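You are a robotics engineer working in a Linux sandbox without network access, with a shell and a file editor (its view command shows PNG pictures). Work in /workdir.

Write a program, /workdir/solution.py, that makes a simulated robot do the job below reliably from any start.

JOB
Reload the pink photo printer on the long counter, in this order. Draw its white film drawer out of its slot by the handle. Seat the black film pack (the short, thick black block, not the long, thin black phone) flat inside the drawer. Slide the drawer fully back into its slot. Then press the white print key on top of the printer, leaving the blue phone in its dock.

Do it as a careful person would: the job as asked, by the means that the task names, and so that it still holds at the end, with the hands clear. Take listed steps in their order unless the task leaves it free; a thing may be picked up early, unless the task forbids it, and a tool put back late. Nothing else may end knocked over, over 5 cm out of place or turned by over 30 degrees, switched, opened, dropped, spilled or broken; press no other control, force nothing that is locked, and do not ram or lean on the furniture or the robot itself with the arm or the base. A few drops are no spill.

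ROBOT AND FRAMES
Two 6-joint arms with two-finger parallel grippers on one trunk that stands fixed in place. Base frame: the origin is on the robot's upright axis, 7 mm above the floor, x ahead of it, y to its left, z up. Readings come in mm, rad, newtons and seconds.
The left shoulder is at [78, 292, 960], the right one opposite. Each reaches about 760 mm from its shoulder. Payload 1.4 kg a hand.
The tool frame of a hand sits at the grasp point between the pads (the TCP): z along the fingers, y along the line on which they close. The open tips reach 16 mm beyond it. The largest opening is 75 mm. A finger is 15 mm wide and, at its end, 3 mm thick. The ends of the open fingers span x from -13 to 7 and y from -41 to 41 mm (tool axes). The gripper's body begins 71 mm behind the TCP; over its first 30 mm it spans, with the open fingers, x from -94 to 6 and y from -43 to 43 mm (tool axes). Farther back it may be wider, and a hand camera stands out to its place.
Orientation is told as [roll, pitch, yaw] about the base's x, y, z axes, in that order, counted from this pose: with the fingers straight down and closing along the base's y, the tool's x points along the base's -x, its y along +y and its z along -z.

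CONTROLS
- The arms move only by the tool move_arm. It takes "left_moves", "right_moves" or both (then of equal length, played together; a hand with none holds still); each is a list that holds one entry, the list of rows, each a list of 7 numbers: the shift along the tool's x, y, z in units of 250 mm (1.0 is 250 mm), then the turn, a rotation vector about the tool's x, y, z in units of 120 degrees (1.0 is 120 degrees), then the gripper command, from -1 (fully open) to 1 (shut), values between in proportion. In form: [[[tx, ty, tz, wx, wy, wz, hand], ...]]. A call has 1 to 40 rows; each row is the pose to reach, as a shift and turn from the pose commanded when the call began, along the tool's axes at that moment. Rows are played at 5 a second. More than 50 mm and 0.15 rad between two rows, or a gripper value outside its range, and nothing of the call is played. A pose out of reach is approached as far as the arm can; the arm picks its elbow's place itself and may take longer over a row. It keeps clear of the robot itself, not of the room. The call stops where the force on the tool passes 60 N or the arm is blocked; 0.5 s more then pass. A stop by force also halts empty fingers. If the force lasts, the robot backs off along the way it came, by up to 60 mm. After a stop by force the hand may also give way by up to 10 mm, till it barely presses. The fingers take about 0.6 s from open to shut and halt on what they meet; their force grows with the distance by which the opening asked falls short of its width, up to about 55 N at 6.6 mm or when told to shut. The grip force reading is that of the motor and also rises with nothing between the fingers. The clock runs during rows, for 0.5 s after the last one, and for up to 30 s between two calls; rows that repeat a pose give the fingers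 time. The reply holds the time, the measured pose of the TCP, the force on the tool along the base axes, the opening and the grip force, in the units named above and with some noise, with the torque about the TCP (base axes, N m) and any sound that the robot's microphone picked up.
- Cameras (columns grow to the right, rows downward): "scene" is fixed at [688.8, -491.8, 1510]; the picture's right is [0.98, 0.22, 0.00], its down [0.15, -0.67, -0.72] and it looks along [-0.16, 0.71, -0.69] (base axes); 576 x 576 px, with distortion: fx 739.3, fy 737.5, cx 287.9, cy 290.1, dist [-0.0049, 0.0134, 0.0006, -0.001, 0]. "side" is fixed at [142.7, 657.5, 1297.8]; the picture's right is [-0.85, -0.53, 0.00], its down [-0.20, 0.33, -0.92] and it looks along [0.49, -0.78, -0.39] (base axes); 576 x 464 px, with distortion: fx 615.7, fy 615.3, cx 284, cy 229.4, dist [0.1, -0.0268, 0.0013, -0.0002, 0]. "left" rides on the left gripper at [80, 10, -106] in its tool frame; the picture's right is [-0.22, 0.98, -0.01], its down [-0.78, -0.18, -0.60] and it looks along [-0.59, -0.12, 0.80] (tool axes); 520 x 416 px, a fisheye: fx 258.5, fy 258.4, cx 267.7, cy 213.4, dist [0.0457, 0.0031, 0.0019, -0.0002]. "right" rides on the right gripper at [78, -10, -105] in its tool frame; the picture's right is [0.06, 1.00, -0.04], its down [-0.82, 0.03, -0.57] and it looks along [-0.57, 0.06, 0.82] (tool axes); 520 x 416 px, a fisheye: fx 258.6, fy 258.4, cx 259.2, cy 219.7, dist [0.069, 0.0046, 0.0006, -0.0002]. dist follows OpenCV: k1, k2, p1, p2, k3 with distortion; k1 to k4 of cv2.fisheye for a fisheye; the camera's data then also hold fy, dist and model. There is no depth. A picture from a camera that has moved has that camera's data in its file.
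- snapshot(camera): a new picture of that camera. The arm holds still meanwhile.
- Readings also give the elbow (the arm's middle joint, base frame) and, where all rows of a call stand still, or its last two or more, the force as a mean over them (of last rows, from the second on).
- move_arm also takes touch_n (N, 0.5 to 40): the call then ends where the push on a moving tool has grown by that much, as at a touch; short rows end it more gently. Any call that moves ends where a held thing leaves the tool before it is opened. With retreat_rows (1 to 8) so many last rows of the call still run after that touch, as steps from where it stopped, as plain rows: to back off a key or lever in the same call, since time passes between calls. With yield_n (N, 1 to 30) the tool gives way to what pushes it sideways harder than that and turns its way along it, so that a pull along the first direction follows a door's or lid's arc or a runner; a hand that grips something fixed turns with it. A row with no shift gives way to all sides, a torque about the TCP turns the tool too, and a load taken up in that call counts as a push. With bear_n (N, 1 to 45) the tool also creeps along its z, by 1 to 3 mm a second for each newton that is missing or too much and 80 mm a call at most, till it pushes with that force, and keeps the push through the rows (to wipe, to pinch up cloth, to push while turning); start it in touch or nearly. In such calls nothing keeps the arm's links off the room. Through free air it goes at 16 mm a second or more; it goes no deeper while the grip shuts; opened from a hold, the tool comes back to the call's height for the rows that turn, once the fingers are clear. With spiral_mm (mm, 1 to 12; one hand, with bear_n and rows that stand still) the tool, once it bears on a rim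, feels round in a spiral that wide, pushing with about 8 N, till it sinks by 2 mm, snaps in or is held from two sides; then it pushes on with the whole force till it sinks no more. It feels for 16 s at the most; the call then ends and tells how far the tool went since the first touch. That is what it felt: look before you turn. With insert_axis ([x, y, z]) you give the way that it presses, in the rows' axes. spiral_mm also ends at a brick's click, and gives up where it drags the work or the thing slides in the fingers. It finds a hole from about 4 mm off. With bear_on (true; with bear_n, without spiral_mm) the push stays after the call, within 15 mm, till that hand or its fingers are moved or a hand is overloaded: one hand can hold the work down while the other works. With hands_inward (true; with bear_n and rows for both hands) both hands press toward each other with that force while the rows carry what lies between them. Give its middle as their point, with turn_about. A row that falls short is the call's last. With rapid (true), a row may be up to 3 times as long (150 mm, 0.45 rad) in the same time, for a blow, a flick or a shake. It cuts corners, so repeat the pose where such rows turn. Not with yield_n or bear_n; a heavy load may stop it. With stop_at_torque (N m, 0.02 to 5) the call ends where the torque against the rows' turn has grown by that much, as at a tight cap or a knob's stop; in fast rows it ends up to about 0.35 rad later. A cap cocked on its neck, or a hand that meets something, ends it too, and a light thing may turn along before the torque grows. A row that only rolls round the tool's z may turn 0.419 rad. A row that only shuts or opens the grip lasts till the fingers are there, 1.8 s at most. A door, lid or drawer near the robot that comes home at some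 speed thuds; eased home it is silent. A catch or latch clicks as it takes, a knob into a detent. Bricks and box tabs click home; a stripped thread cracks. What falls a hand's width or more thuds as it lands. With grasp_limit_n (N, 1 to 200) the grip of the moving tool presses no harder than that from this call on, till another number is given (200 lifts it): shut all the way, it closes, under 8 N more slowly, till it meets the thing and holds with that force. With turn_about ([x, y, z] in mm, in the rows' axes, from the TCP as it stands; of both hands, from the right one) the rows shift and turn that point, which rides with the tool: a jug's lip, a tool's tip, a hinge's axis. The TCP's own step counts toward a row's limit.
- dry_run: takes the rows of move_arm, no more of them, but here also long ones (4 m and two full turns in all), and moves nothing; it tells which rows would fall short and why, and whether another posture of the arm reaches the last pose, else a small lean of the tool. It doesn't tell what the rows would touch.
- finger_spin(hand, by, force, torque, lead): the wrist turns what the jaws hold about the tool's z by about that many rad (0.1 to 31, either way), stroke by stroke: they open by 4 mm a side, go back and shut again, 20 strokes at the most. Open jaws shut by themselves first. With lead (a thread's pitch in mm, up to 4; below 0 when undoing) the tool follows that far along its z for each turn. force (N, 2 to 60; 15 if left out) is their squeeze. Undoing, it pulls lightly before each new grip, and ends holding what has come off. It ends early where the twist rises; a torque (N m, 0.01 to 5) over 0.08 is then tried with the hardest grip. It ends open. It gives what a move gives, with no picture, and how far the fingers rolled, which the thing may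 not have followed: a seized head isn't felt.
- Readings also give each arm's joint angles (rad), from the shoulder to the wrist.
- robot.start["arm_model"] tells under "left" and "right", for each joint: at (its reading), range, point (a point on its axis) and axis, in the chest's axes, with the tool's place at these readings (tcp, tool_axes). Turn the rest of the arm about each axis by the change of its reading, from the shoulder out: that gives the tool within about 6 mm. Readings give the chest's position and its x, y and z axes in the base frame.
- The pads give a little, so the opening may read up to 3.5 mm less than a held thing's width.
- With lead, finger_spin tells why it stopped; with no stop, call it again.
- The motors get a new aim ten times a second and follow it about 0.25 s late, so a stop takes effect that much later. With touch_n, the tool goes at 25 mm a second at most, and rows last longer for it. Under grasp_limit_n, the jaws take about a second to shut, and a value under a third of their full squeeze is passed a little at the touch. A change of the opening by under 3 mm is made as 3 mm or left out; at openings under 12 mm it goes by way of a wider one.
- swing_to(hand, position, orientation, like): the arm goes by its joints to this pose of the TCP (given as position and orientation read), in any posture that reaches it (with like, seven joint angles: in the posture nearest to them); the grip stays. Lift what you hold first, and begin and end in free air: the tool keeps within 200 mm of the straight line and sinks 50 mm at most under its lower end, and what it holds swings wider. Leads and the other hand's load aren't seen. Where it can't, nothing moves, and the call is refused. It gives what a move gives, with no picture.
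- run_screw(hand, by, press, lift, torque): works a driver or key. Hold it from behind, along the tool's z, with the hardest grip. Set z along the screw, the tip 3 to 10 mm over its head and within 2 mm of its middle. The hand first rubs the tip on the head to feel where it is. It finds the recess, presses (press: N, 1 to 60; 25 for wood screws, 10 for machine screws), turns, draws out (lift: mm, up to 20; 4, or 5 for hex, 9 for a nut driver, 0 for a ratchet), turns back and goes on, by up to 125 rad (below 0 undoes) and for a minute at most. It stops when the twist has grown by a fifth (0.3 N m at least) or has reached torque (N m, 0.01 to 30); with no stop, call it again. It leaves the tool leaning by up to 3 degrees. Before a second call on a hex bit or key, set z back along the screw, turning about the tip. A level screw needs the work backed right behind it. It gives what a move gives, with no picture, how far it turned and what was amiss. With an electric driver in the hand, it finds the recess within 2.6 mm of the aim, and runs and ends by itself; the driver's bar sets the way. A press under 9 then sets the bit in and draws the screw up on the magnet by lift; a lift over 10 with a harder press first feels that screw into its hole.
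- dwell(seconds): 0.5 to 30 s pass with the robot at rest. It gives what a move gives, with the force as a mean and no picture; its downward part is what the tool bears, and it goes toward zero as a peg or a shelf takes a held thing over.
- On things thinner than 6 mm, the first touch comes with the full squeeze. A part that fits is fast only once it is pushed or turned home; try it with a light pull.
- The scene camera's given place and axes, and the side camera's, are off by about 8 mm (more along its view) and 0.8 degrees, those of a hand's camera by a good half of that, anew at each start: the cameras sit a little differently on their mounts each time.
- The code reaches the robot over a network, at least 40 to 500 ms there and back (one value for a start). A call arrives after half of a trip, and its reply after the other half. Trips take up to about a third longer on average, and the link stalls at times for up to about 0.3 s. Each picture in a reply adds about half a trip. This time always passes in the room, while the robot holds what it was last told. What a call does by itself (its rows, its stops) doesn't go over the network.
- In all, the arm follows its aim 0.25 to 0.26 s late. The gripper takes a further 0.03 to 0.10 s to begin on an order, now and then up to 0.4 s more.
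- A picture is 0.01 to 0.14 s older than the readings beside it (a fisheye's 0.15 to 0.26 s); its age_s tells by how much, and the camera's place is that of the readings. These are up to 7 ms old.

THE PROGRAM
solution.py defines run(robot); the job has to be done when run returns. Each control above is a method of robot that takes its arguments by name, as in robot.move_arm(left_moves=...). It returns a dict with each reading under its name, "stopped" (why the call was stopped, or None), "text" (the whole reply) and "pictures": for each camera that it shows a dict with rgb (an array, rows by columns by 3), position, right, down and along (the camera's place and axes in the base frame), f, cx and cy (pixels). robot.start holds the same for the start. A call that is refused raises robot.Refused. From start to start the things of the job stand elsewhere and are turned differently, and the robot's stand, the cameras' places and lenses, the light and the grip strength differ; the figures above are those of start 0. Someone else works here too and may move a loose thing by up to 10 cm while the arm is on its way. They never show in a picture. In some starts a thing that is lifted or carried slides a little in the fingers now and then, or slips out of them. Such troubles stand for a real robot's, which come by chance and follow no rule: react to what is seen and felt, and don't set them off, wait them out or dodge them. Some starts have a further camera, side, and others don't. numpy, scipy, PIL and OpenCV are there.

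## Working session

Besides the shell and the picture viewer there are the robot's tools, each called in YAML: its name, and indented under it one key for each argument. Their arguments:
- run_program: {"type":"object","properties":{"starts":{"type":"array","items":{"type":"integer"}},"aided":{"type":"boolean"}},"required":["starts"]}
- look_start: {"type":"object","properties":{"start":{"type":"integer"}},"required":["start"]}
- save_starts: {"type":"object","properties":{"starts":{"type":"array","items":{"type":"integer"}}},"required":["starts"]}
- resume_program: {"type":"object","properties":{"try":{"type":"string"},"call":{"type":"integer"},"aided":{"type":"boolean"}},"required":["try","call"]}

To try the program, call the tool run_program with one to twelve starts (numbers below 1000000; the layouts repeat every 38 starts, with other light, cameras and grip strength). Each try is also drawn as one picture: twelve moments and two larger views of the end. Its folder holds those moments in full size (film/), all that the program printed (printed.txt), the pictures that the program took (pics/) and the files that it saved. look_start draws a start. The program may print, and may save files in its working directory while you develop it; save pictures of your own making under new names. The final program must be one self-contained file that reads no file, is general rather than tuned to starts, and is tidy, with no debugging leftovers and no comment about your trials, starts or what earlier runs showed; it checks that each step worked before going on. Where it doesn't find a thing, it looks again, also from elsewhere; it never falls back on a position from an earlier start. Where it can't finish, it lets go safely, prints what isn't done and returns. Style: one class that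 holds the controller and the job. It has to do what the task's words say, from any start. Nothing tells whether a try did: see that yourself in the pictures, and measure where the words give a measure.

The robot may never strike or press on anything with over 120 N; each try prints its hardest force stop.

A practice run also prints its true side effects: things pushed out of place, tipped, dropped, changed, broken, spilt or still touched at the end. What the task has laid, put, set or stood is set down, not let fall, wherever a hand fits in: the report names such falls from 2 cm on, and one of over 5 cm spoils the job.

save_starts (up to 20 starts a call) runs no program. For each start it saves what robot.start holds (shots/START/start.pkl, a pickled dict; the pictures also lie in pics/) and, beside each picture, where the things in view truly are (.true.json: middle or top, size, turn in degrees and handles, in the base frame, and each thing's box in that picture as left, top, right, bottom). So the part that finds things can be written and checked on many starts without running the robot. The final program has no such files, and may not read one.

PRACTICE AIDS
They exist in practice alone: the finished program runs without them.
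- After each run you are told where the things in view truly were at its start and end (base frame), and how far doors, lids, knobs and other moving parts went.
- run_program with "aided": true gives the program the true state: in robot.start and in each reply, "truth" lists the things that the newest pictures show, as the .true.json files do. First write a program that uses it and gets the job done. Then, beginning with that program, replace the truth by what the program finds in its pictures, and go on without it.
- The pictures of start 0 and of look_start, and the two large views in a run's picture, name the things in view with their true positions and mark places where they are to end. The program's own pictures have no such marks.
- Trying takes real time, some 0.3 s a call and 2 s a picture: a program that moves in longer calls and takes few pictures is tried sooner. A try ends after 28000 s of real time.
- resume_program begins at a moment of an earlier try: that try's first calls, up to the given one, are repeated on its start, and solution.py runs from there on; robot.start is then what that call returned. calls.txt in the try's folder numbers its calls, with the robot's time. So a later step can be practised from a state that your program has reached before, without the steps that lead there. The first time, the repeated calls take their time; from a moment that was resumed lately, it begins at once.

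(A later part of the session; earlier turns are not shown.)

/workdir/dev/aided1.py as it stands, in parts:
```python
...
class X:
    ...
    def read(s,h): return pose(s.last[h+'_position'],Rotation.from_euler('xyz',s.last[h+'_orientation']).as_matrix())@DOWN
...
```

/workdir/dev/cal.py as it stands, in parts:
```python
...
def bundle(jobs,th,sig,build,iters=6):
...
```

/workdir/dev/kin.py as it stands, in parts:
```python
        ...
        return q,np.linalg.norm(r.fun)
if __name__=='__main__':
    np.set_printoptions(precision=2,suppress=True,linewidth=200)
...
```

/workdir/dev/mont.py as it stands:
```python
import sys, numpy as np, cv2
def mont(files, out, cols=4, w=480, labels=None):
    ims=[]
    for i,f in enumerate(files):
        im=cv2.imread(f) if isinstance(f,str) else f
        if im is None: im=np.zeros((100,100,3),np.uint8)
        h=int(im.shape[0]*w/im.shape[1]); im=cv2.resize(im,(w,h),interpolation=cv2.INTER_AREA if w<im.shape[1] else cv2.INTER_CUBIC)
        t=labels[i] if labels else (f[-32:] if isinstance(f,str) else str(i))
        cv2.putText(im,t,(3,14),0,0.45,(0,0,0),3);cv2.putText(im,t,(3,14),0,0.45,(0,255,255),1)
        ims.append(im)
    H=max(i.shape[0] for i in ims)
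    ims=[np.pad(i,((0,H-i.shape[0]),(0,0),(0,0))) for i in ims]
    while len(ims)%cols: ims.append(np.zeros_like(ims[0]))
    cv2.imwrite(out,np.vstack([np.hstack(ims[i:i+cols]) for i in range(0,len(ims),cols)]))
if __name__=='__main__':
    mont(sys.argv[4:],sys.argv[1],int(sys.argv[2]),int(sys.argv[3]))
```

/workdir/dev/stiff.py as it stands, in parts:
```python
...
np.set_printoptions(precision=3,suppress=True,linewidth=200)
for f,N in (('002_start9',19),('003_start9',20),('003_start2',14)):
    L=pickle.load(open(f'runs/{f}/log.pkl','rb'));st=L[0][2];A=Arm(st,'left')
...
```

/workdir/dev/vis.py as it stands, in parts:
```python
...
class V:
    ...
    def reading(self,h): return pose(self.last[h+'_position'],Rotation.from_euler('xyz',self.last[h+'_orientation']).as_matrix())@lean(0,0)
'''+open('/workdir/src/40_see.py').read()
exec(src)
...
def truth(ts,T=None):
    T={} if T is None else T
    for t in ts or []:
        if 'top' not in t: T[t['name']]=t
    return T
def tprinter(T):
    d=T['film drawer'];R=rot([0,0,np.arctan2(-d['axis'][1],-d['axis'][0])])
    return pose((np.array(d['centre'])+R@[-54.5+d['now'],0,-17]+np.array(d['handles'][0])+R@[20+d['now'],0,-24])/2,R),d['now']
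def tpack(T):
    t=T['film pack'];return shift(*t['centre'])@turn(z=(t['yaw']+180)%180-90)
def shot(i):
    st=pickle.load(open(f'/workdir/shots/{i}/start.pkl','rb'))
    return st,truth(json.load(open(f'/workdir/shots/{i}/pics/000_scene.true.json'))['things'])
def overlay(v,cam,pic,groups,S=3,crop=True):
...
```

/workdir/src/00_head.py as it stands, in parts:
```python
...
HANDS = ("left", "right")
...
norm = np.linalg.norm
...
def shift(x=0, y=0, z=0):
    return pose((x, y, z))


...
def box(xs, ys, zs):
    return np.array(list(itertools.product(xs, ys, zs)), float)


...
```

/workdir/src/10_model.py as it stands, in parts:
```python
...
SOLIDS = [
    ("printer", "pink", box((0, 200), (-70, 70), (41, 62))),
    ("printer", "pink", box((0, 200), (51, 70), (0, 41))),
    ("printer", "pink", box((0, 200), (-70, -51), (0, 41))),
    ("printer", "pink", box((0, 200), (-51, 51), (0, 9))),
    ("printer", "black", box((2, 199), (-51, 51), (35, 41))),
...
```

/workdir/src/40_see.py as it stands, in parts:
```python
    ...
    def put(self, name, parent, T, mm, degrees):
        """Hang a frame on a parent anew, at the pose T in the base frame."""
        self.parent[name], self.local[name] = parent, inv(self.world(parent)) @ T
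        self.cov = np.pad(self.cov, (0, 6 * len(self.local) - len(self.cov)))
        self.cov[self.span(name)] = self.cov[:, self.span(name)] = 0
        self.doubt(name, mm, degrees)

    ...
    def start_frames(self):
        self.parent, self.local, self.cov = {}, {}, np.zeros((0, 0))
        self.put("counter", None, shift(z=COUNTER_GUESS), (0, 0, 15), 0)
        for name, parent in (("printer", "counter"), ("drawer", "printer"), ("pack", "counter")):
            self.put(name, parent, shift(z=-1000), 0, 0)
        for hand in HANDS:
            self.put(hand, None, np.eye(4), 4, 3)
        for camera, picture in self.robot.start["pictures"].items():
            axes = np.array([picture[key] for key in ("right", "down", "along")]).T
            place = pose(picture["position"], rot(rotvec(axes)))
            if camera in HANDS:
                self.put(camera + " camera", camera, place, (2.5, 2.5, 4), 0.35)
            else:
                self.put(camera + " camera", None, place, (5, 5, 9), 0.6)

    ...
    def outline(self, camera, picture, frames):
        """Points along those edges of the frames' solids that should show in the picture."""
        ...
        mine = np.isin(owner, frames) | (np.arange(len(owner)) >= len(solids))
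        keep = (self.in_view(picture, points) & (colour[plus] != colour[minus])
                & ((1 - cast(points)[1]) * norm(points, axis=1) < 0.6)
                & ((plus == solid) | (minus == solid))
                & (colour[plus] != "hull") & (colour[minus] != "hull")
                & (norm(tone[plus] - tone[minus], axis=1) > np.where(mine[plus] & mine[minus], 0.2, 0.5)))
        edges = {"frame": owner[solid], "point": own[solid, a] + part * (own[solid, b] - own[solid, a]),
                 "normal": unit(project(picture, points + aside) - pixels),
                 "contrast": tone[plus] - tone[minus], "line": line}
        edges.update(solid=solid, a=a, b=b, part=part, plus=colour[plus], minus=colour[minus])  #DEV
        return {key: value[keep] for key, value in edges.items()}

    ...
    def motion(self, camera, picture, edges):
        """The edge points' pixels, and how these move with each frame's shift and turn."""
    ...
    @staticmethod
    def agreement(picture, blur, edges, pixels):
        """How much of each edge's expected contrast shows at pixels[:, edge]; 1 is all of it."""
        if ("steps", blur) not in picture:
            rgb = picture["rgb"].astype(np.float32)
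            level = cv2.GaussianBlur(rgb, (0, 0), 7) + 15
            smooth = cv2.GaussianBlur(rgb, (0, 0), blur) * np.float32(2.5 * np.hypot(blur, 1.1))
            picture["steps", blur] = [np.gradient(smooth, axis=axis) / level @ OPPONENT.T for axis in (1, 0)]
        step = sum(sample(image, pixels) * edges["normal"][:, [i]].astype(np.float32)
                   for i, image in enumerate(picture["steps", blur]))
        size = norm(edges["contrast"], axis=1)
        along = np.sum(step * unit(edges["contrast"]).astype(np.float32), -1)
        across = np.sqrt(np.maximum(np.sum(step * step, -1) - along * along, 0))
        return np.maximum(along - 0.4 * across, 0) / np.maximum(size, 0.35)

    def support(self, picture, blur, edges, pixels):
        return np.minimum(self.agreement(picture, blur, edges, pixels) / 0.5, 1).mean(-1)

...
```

View /workdir/view/a.png

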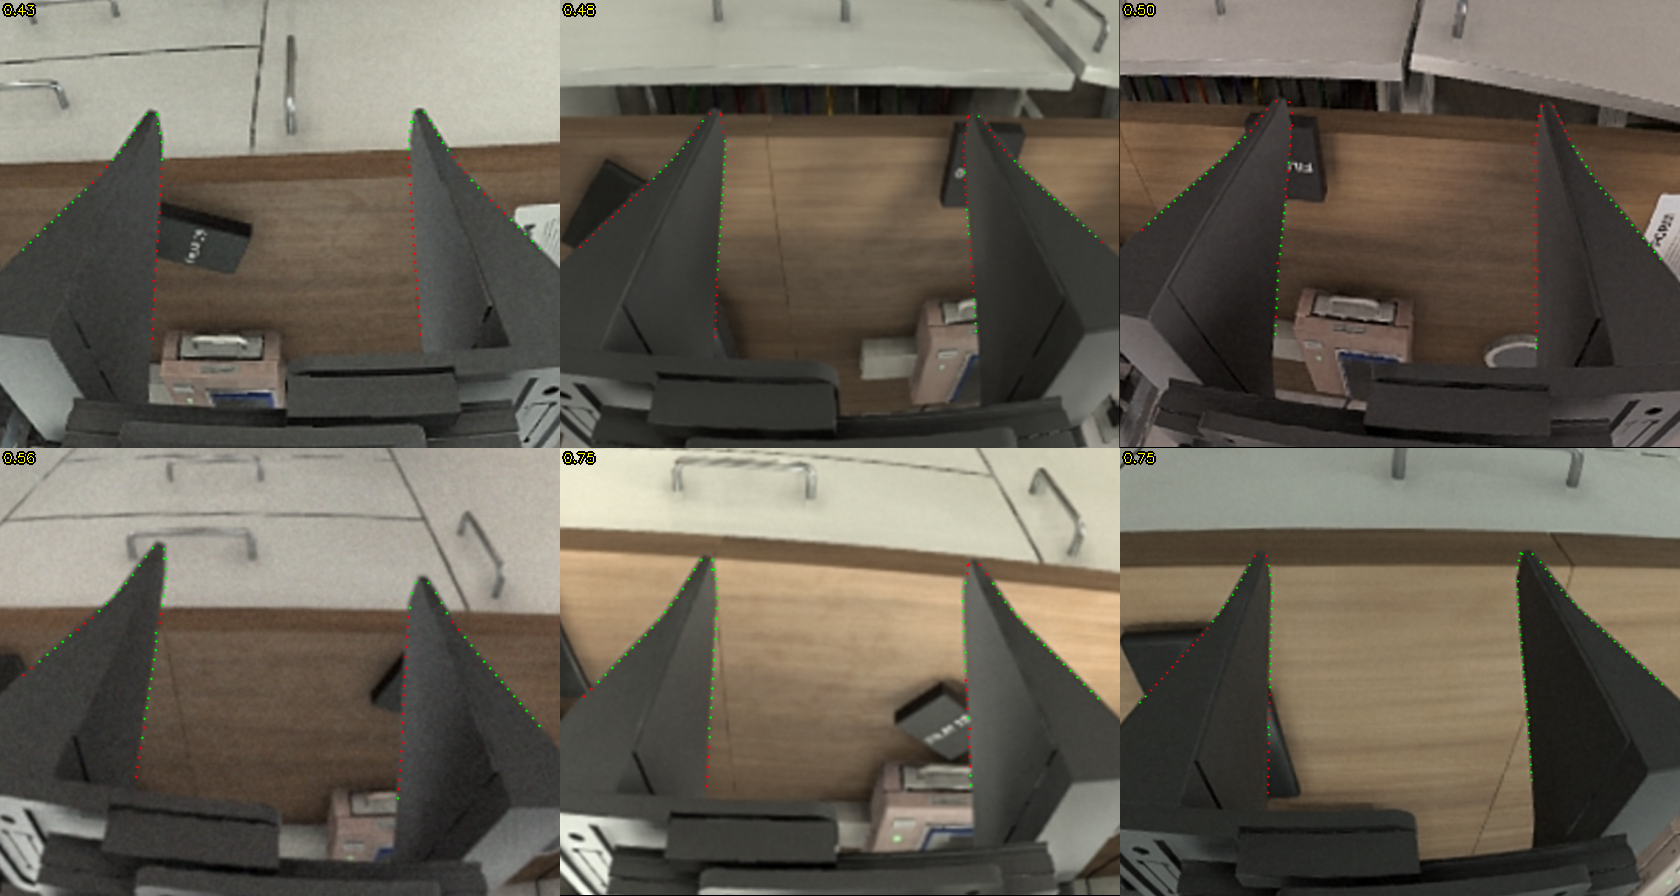

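```bash
cd /workdir; python3 - <<'E'
s=open('src/40_see.py').read()
a=s.index('        size = norm(edges["contrast"], axis=1)');b=s.index('    def support')
s=s[:a]+'''        if raw: return step  #DEV
        # Shading can weaken or reverse a small step in brightness, but hardly one in hue.
        bright, hue = edges["contrast"][:, 0], edges["contrast"][:, 1:]
        light = step[..., 0] * np.sign(bright)
        light = np.maximum(light, -light * np.interp(abs(bright), (0.3, 1.0), (0.4, -0.6)))
        tint = np.sum(step[..., 1:] * hue / np.maximum(norm(hue, axis=1), 0.2)[:, None], -1)
        stray = np.sqrt(np.maximum(np.sum(step[..., 1:] ** 2, -1) - tint ** 2, 0))
        return np.maximum(light + 1.5 * tint - 0.7 * stray, 0) / (0.35 + 0.6 * norm(edges["contrast"], axis=1))

'''+s[b:]
s=s.replace('def agreement(picture, blur, edges, pixels):','def agreement(picture, blur, edges, pixels, raw=False):').replace('(2.5, 2.5, 4), 0.35','(2.5, 2.5, 5), 0.35')
open('src/40_see.py','w').write(s)
E
cat > dev/calp.py <<'E'
from cal import *
import vis
def build(t):
    g=type('g',(),t)
    vis.SOLIDS[:]=[
    ("printer", "pink", box((g.x0, g.x1), (-g.w, g.w), (g.sz1, g.top))),
    ("printer", "pink", box((g.x0, g.x1), (g.sw, g.w), (g.z0, g.sz1))),
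    ("printer", "pink", box((g.x0, g.x1), (-g.w, -g.sw), (g.z0, g.sz1))),
    ("printer", "pink", box((g.x0, g.x1), (-g.sw, g.sw), (g.z0, 9))),
    ("printer", "black", box((g.gx, 190), (-g.sw, g.sw), (g.rim, g.sz1))),
    ("printer", "white", box((g.dx0, g.dx1), (g.dy0, g.dy1), (g.top, g.dz))),
    ("printer", "blue", box((g.px0, g.px1), (g.py0, g.py1), (g.top, g.pz))),
    ("printer", "screen", box((g.cx0, g.cx1), (g.cy0, g.cy1), (g.pz, g.pz+.2))),
    ("printer", "white", box((g.kx0, g.kx1), (g.ky0, g.ky1), (g.top, g.kz))),
    ("printer", "grey", box((g.tx0, g.tx1), (g.ty, -g.w), (g.tz0, g.tz))),
    ("printer", "grey", box((g.x0-.2, g.x0), (g.ly0, g.ly1), (g.lz0, g.lz1))),
    ("drawer", "white", box((g.f, 4), (-g.dw, g.dw), (g.bot, g.rim))),
    ("drawer", "white", box((4, 115), (45, g.dw), (g.bot, g.rim))),
    ("drawer", "white", box((4, 115), (-g.dw, -45), (g.bot, g.rim))),
    ("drawer", "white", box((112, 115), (-45, 45), (g.bot, g.rim))),
    ("drawer", "white", box((4, 112), (-45, 45), (g.bot, 13))),
    ("drawer", "white", box((g.hx-g.hr, g.hx+g.hr), (-g.hl, g.hl), (g.hz-g.hr, g.hz+g.hr))),
    ("drawer", "white", box((g.hx+1, g.f), (g.hy-g.hr, g.hy+g.hr), (g.hz-g.hr, g.hz+g.hr))),
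    ("drawer", "white", box((g.hx+1, g.f), (-g.hy-g.hr, -g.hy+g.hr), (g.hz-g.hr, g.hz+g.hr))),
    ("pack", "black", box((-46, 46), (-32, 32), (-9, 9)))]
th=dict(x0=0,x1=200,w=70,sz1=41,top=62,sw=51,z0=0,gx=2,rim=35,dx0=33,dx1=189,dy0=-17,dy1=63,dz=65,px0=37,px1=185,py0=-13,py1=59,pz=71,cx0=41,cx1=181,cy0=-10,cy1=56,kx0=24,kx1=38,ky0=-58,ky1=-34,kz=66,tx0=95,tx1=168,ty=-145,tz0=0,tz=28,ly0=-24,ly1=24,lz0=45,lz1=56,f=0,dw=48,bot=10,hx=-20,hr=3.3,hl=31,hy=30,hz=24)
sig=dict(x0=.05,x1=.3,w=.1,z0=.3,hx=.5,hz=.5,pz=.5)
def items(runs,shots,every=1):
    for i in shots:
        st,T=shot(i)
        for c in ('scene','side'): yield st,st,dict(T),c,st['pictures'][c],f's{i}'
    for f in runs:
        L=pickle.load(open(f'/workdir/runs/{f}/log.pkl','rb'));st=L[0][2];last=dict(st);T=truth(st['truth'])
        for j,e in enumerate(L[1:]):
            r=e[2];truth(r.get('truth'),T)
            if 'time_s' in r: last={**last,**r}
            if len(e)>3 and e[3]=='key' and j>97: continue
            for c,p in r['pictures'].items(): yield st,last,dict(T),c,p,f'{f[4:]}:{j+1}'
def maker(st,last,T,c,p,name,fr=('printer','drawer')):
    def mk():
        v=V(st);v.last=last;P,s=tprinter(T);v.name=name
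        v.put('counter',None,shift(z=P[2,3]),0,0);v.put('printer','counter',P,(.5,.5,0),(0,0,.3));v.put('drawer','printer',P@shift(-s),(.1,0,0),0)
        v.put('pack','counter',tpack(T),(.5,.5,0),(0,0,.5))
        return v,c,p,list(fr)
    return mk
if __name__=='__main__':
    jobs=[maker(*a) for a in items(['002_start9','003_start9','003_start2','005_start14','006_start1','006_start16','006_start17'],list(range(20)))]
    out=bundle(jobs,th,sig,build,4)
    S={}
    for v,c,p,f,m in out:
        e=v.outline(c,p,f);px=v.motion(c,p,e)[0];st=v.agreement(p,.8,e,px[None],True)[0];ag=v.agreement(p,.8,e,px[None])[0]
        for k in [k for k in p if isinstance(k,tuple)]: del p[k]
        for a,b,x,d,g in zip(e['plus'],e['minus'],st,e['contrast'],ag):
            sg=1 if d[0]>0 else -1;S.setdefault((a,b)[::sg],[]).append(np.r_[sg*x,sg*d,g>.3])
    np.set_printoptions(precision=2)
    for k,x in sorted(S.items(),key=lambda k:-len(k[1]))[:24]:
        x=np.array(x);print('%s/%s'%k,len(x),'obs',np.median(x[:,:3],0),'sd',x[:,:3].std(0),'exp',x[0,3:6],'ok %.2f'%x[:,6].mean())
    out=[o for o in out if o[1] in HANDS];out.sort(key=lambda o:o[4]);out=out[:3]+out[8::13][:6]
    mont([overlay(v,c,p,[f]) for v,c,p,f,m in out],'/workdir/view/a.png',3,600,['%s %.2f'%(o[0].name,o[4]) for o in out])
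E
cd dev; time python3 calp.py
```

```text
0 merit mean 0.778 [ 0. 59. 61. 61. 63. 63.]
1 merit mean 0.815 [ 0. 65. 66. 66. 66. 67.]
2 merit mean 0.819 [ 0. 66. 66. 66. 67. 69.]
3 merit mean 0.824 [ 0. 65. 66. 68. 69. 69.]
x0=0.2(0.0), x1=198.7(0.2), w=69.3(0.1), sz1=40.9(0.2), top=61.7(0.2), sw=51.7(0.1), z0=0.2(0.2), gx=0.4(0.1), rim=35.4(0.2), dx0=32.7(0.1), dx1=187.8(0.3), dy0=-17.5(0.1), dy1=62.6(0.1), dz=66.5(0.2), px0=35.7(0.1), px1=184.3(0.2), py0=-10.7(0.1), py1=56.6(0.1), pz=71.0(0.2), cx0=40.2(0.1), cx1=179.5(0.2), cy0=-10.5(0.1), cy1=54.6(0.1), kx0=22.9(0.1), kx1=36.8(0.1), ky0=-57.2(0.1), ky1=-35.7(0.1), kz=66.5(0.2), tx0=95.0(0.2), tx1=164.1(0.2), ty=-145.1(0.2), tz0=0.5(0.2), tz=30.0(0.2), ly0=-26.3(1.5), ly1=25.2(1.9), lz0=41.1(0.2), lz1=56.0(3.0), f=-1.1(0.1), dw=48.1(0.1), bot=9.2(0.2), hx=-21.2(0.1), hr=2.6(0.0), hl=27.3(0.1), hy=29.2(0.1), hz=23.9(0.2)
white/pink 8519 obs [ 0.14 -0.12 -0.03] sd [0.45 0.08 0.04] exp [ 0.19 -0.2  -0.07] ok 0.89
blue/screen 8078 obs [ 0.32 -0.54  0.13] sd [0.34 0.14 0.04] exp [ 0.18 -0.98  0.26] ok 0.99
pink/wood 6606 obs [ 0.48 -0.13  0.02] sd [0.28 0.08 0.02] exp [ 0.38 -0.25  0.06] ok 0.93
white/wood 5734 obs [ 0.8  -0.19 -0.01] sd [0.34 0.11 0.02] exp [ 0.57 -0.44 -0.01] ok 0.96
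white/black 3126 obs [ 0.69 -0.06 -0.02] sd [0.38 0.06 0.02] exp [ 1.48 -0.02 -0.01] ok 0.77
grey/black 2687 obs [0.64 0.05 0.03] sd [0.21 0.04 0.02] exp [ 1.25  0.01 -0.  ] ok 0.87
pink/black 2442 obs [0.6  0.02 0.02] sd [0.26 0.04 0.02] exp [1.29 0.17 0.06] ok 0.84
grey/wood 1934 obs [ 0.75 -0.21 -0.01] sd [0.37 0.07 0.02] exp [ 0.34 -0.41 -0.  ] ok 0.97
pink/room 1278 obs [0.14 0.06 0.03] sd [0.24 0.05 0.03] exp [0.17 0.13 0.06] ok 0.60
white/screen 1247 obs [ 0.78 -0.13 -0.  ] sd [0.75 0.15 0.05] exp [1.09 0.   0.01] ok 0.68
white/blue 1215 obs [ 0.64  0.43 -0.15] sd [0.29 0.13 0.05] exp [ 0.91  0.98 -0.26] ok 0.97
pink/screen 1072 obs [0.95 0.02 0.02] sd [0.34 0.09 0.03] exp [0.9  0.2  0.08] ok 1.00
room/screen 1049 obs [ 0.25  0.01 -0.  ] sd [0.24 0.05 0.02] exp [0.74 0.07 0.02] ok 0.49
wood/screen 581 obs [0.35 0.13 0.01] sd [0.58 0.11 0.03] exp [0.52 0.44 0.02] ok 0.87
white/room 318 obs [ 0.19 -0.05  0.  ] sd [0.39 0.06 0.03] exp [ 0.35 -0.07 -0.01] ok 0.53
pink/blue 226 obs [ 0.57  0.36 -0.11] sd [0.44 0.1  0.08] exp [ 0.72  1.18 -0.18] ok 1.00
room/blue 199 obs [ 0.28  0.28 -0.11] sd [0.24 0.13 0.05] exp [ 0.55  1.05 -0.25] ok 0.94
white/finger 187 obs [ 0.36 -0.03 -0.  ] sd [0.52 0.08 0.02] exp [ 1.05 -0.01 -0.  ] ok 0.52
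white/grey 105 obs [ 0.14 -0.05 -0.02] sd [0.22 0.05 0.02] exp [ 0.23 -0.03 -0.01] ok 0.40
wood/blue 58 obs [-0.44  0.49 -0.06] sd [0.33 0.15 0.05] exp [ 0.34  1.42 -0.25] ok 0.97
pink/finger 34 obs [0.32 0.03 0.01] sd [0.3  0.1  0.03] exp [0.86 0.19 0.07] ok 0.50
grey/finger 6 obs [0.5  0.05 0.  ] sd [0.36 0.11 0.03] exp [0.82 0.02 0.  ] ok 0.83
blue/finger 1 obs [ 0.05 -0.06  0.03] sd [0. 0. 0.] exp [ 0.14 -0.99  0.25] ok 0.00
real	1m17.420s
user	1m15.991s
sys	0m2.308s
```

View /workdir/view/a.png

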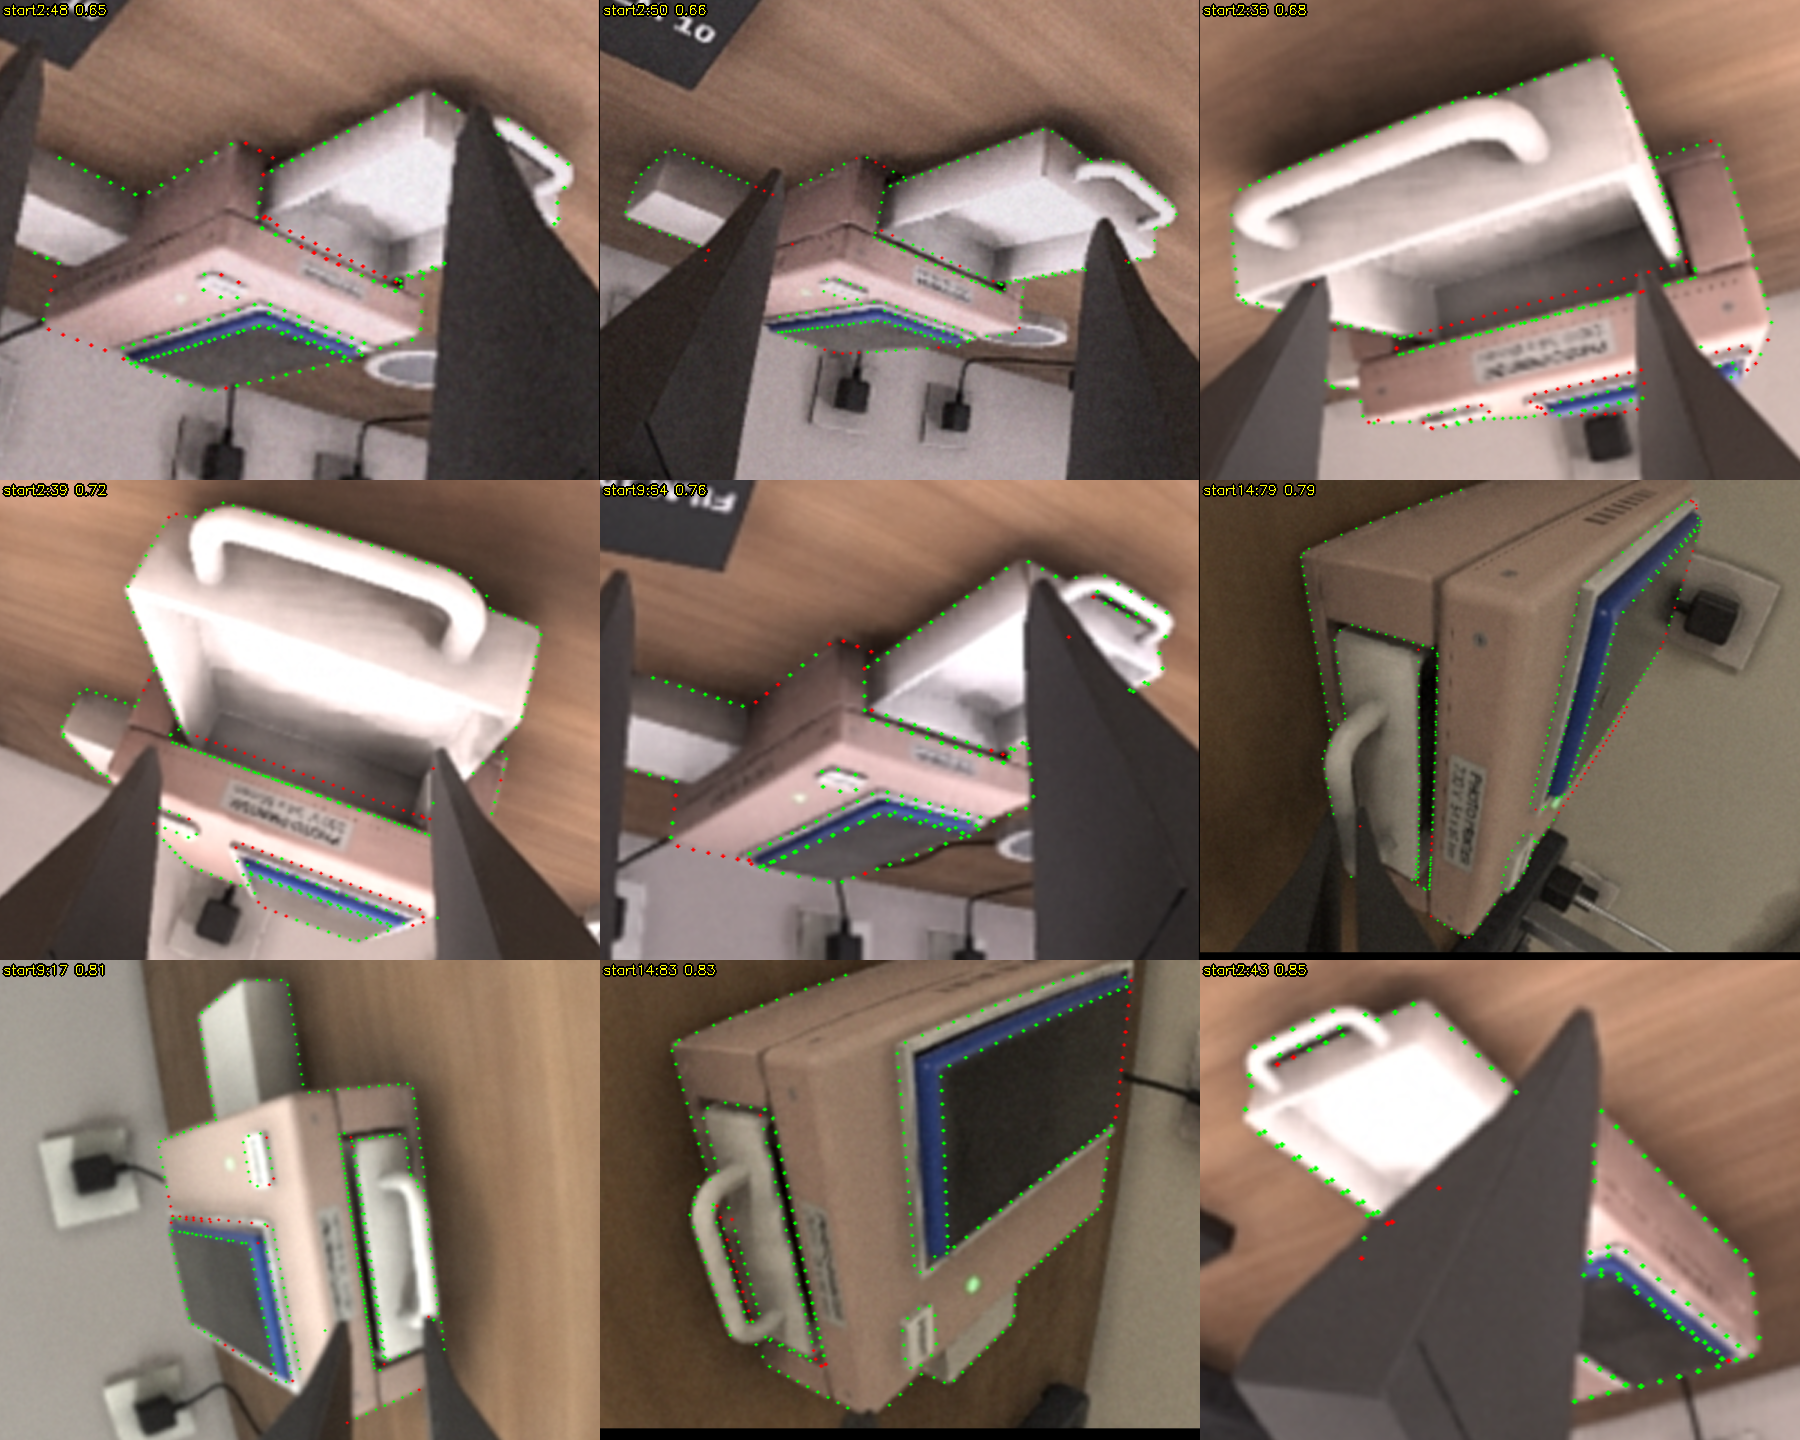

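```bash
cd /workdir && ls -la . src dev runs && cat src/00_head.py src/10_model.py
```

```text
.:
total 44
drwxr-xr-x  9 agent agent 4096 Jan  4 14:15 .
drwxr-xr-x 22 root  root  4096 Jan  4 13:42 ..
drwxr-xr-x  2 agent agent 4096 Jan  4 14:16 dev
drwxr-xr-x  2 agent agent 4096 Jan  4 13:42 pics
drwxr-xr-x 10 agent agent 4096 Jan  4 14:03 runs
drwxr-xr-x 42 agent agent 4096 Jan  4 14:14 shots
-rw-r--r--  1 agent agent 7922 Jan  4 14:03 solution.py
drwxr-xr-x  2 agent agent 4096 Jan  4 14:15 src
drwxr-xr-x  3 agent agent 4096 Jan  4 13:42 start0
drwxr-xr-x  2 agent agent 4096 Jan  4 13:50 view

dev:
total 68
drwxr-xr-x 2 agent agent 4096 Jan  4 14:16 .
drwxr-xr-x 9 agent agent 4096 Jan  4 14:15 ..
-rw-r--r-- 1 agent agent 9600 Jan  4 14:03 aided1.py
-rw-r--r-- 1 agent agent 2294 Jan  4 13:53 base.py
-rw-r--r-- 1 agent agent 1534 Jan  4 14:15 cal.py
-rw-r--r-- 1 agent agent 1090 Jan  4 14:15 calf.py
-rw-r--r-- 1 agent agent 3950 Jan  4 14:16 calp.py
-rw-r--r-- 1 agent agent 2141 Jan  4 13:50 kin.py
-rw-r--r-- 1 agent agent 1615 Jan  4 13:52 lib0.py
-rw-r--r-- 1 agent agent  906 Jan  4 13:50 mont.py
-rw-r--r-- 1 agent agent 5868 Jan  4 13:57 mot.py
-rw-r--r-- 1 agent agent 1244 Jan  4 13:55 stiff.py
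-rw-r--r-- 1 agent agent  550 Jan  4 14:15 t1.py
-rw-r--r-- 1 agent agent 2186 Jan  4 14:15 vis.py

runs:
total 40
drwxr-xr-x 10 agent agent 4096 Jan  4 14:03 .
drwxr-xr-x  9 agent agent 4096 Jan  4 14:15 ..
drwxr-xr-x  4 agent agent 4096 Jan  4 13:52 002_start9
drwxr-xr-x  4 agent agent 4096 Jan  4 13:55 003_start2
drwxr-xr-x  4 agent agent 4096 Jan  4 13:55 003_start9
drwxr-xr-x  4 agent agent 4096 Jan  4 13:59 004_start14
drwxr-xr-x  4 agent agent 4096 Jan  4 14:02 005_start14
drwxr-xr-x  4 agent agent 4096 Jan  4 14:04 006_start1
drwxr-xr-x  4 agent agent 4096 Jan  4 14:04 006_start16
drwxr-xr-x  4 agent agent 4096 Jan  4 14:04 006_start17

src:
total 32
drwxr-xr-x 2 agent agent  4096 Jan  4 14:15 .
drwxr-xr-x 9 agent agent  4096 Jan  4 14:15 ..
-rw-r--r-- 1 agent agent  2910 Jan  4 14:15 00_head.py
-rw-r--r-- 1 agent agent  2532 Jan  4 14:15 10_model.py
-rw-r--r-- 1 agent agent 13868 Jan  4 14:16 40_see.py
"""Reload the photo printer: open its drawer, seat the film pack, shut the drawer, press PRINT.

The program keeps a tree of frames (counter, printer, drawer, pack, hands, cameras) with one
joint covariance. Each picture corrects it by a fit of solid models to the picture's edges, so
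the hands are steered by where they are seen to be. Lengths are in mm, forces in N.
"""
import itertools

import cv2
import numpy as np
from scipy.spatial.transform import Rotation

HANDS = ("left", "right")
inv = np.linalg.inv
norm = np.linalg.norm


def rot(vector):
    return Rotation.from_rotvec(vector).as_matrix()


def rotvec(matrix):
    return Rotation.from_matrix(matrix).as_rotvec()


def unit(v):
    return v / (norm(v, axis=-1, keepdims=True) + 1e-12)


def pose(position=(0, 0, 0), axes=np.eye(3)):
    T = np.eye(4)
    T[:3, :3], T[:3, 3] = axes, position
    return T


def shift(x=0, y=0, z=0):
    return pose((x, y, z))


def turn(x=0, y=0, z=0):
    """A turn by a rotation vector in degrees."""
    return pose(axes=rot(np.radians([x, y, z])))


def lean(heading, tilt, roll=0):
    """A hand whose fingers point `tilt` degrees off straight down, toward `heading`."""
    return turn(z=heading) @ turn(y=180 - tilt) @ turn(z=roll)


def apply(T, points):
    """Points moved by a pose, or by each of a stack of poses."""
    return np.atleast_2d(points) @ np.swapaxes(T[..., :3, :3], -1, -2) + T[..., None, :3, 3]


def blend(A, B, parts):
    """The poses at the given parts of the straight way from A to B."""
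    T = np.tile(np.eye(4), (len(parts), 1, 1))
    T[:, :3, 3] = A[:3, 3] + np.outer(parts, B[:3, 3] - A[:3, 3])
    T[:, :3, :3] = A[:3, :3] @ rot(np.outer(parts, rotvec(A[:3, :3].T @ B[:3, :3])))
    return T


def gap(A, B):
    """Distance (mm) and angle (degrees) between two poses."""
    D = inv(A) @ B
    return norm(D[:3, 3]), np.degrees(norm(rotvec(D[:3, :3])))


def box(xs, ys, zs):
    return np.array(list(itertools.product(xs, ys, zs)), float)


def project(picture, points):
    """Pixels of points that are given in the camera's axes."""
    x, y, z = np.moveaxis(points, -1, 0)
    k = picture["dist"]
    if picture["model"] == "fisheye":
        r = np.hypot(x, y) + 1e-9
        angle = np.arctan2(r, z)
        scale = angle * np.polyval([*k[3::-1], 1], angle * angle) / r
        u, v = x * scale, y * scale
    else:
        z = np.maximum(z, np.hypot(x, y) + 1e-9)
        x, y = x / z, y / z
        r = x * x + y * y
        scale = 1 + r * (k[0] + r * (k[1] + r * k[4]))
        u = x * scale + 2 * k[2] * x * y + k[3] * (r + 2 * x * x)
        v = y * scale + 2 * k[3] * x * y + k[2] * (r + 2 * y * y)
    return np.stack([picture["f"] * u + picture["cx"], picture["fy"] * v + picture["cy"]], -1)


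def sample(image, pixels):
    """Bilinear values at a 2-D array of pixels."""
    return cv2.remap(image, pixels.astype(np.float32), None, cv2.INTER_LINEAR)


# Rough colours; only the contrast between neighbours is used.
COLOURS = {"wood": (160, 122, 92), "room": (165, 155, 145), "pink": (215, 180, 165),
           "white": (232, 228, 220), "grey": (185, 178, 170), "blue": (50, 72, 150),
           "screen": (68, 67, 64), "black": (42, 40, 38), "finger": (72, 70, 67),
           "hull": (72, 70, 67)}
# Rows turn relative RGB steps into brightness and two weighted hues.
OPPONENT = np.array([[0.33, 0.34, 0.33], [1.0, 0.0, -1.0], [0.7, -1.4, 0.7]], np.float32)

# The printer's frame lies on the counter under the middle of the slot, x pointing inward.
# The drawer's frame is the same when shut; the pack's lies in its middle, x along its length.
SOLIDS = [
    ("printer", "pink", box((0, 200), (-70, 70), (41, 62))),
    ("printer", "pink", box((0, 200), (51, 70), (0, 41))),
    ("printer", "pink", box((0, 200), (-70, -51), (0, 41))),
    ("printer", "pink", box((0, 200), (-51, 51), (0, 9))),
    ("printer", "black", box((2, 199), (-51, 51), (35, 41))),
    ("printer", "white", box((33, 189), (-17, 63), (62, 65))),
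    ("printer", "blue", box((37, 185), (-13, 59), (62, 71))),
    ("printer", "screen", box((41, 181), (-10, 56), (71, 71.2))),
    ("printer", "white", box((24, 38), (-58, -34), (62, 66))),
    ("printer", "grey", box((70, 150), (-145, -70), (0, 28))),
    ("drawer", "white", box((0, 4), (-48, 48), (10, 35))),
    ("drawer", "white", box((4, 115), (45, 48), (10, 35))),
    ("drawer", "white", box((4, 115), (-48, -45), (10, 35))),
    ("drawer", "white", box((112, 115), (-45, 45), (10, 35))),
    ("drawer", "white", box((4, 112), (-45, 45), (10, 13))),
    ("drawer", "white", box((-23.5, -16.5), (-30, 30), (20.5, 27.5))),
    ("drawer", "white", box((-19, 0), (26.5, 33.5), (20.5, 27.5))),
    ("drawer", "white", box((-19, 0), (-33.5, -26.5), (20.5, 27.5))),
    ("pack", "black", box((-46, 46), (-32, 32), (-9, 9))),
]
# Cross-sections of a finger in tool axes: z, its span in x, its span in y from the pad's face.
FINGER = [(16, (-1, 7), (0, 2.5)), (0, (-12, 7), (0, 6)), (-25, (-32, 7), (1, 14)),
          (-45, (-53, 7), (3, 22))]
# The rest of the hand only hides things: its edges are not fitted.
FINGER_ROOT = box((-94, 8), (3, 27), (-74, -45))
HULL = [box((-88, 8), (-52, 52), (-101, -64)), box((-118, -12), (-33, 33), (-240, -101))]
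EDGES = np.array([(i, i | bit) for bit in (1, 2, 4) for i in range(8) if not i & bit])
FACES = np.array([[i for i in range(8) if i & bit == side] for bit in (1, 2, 4)
                  for side in (0, bit)])
```

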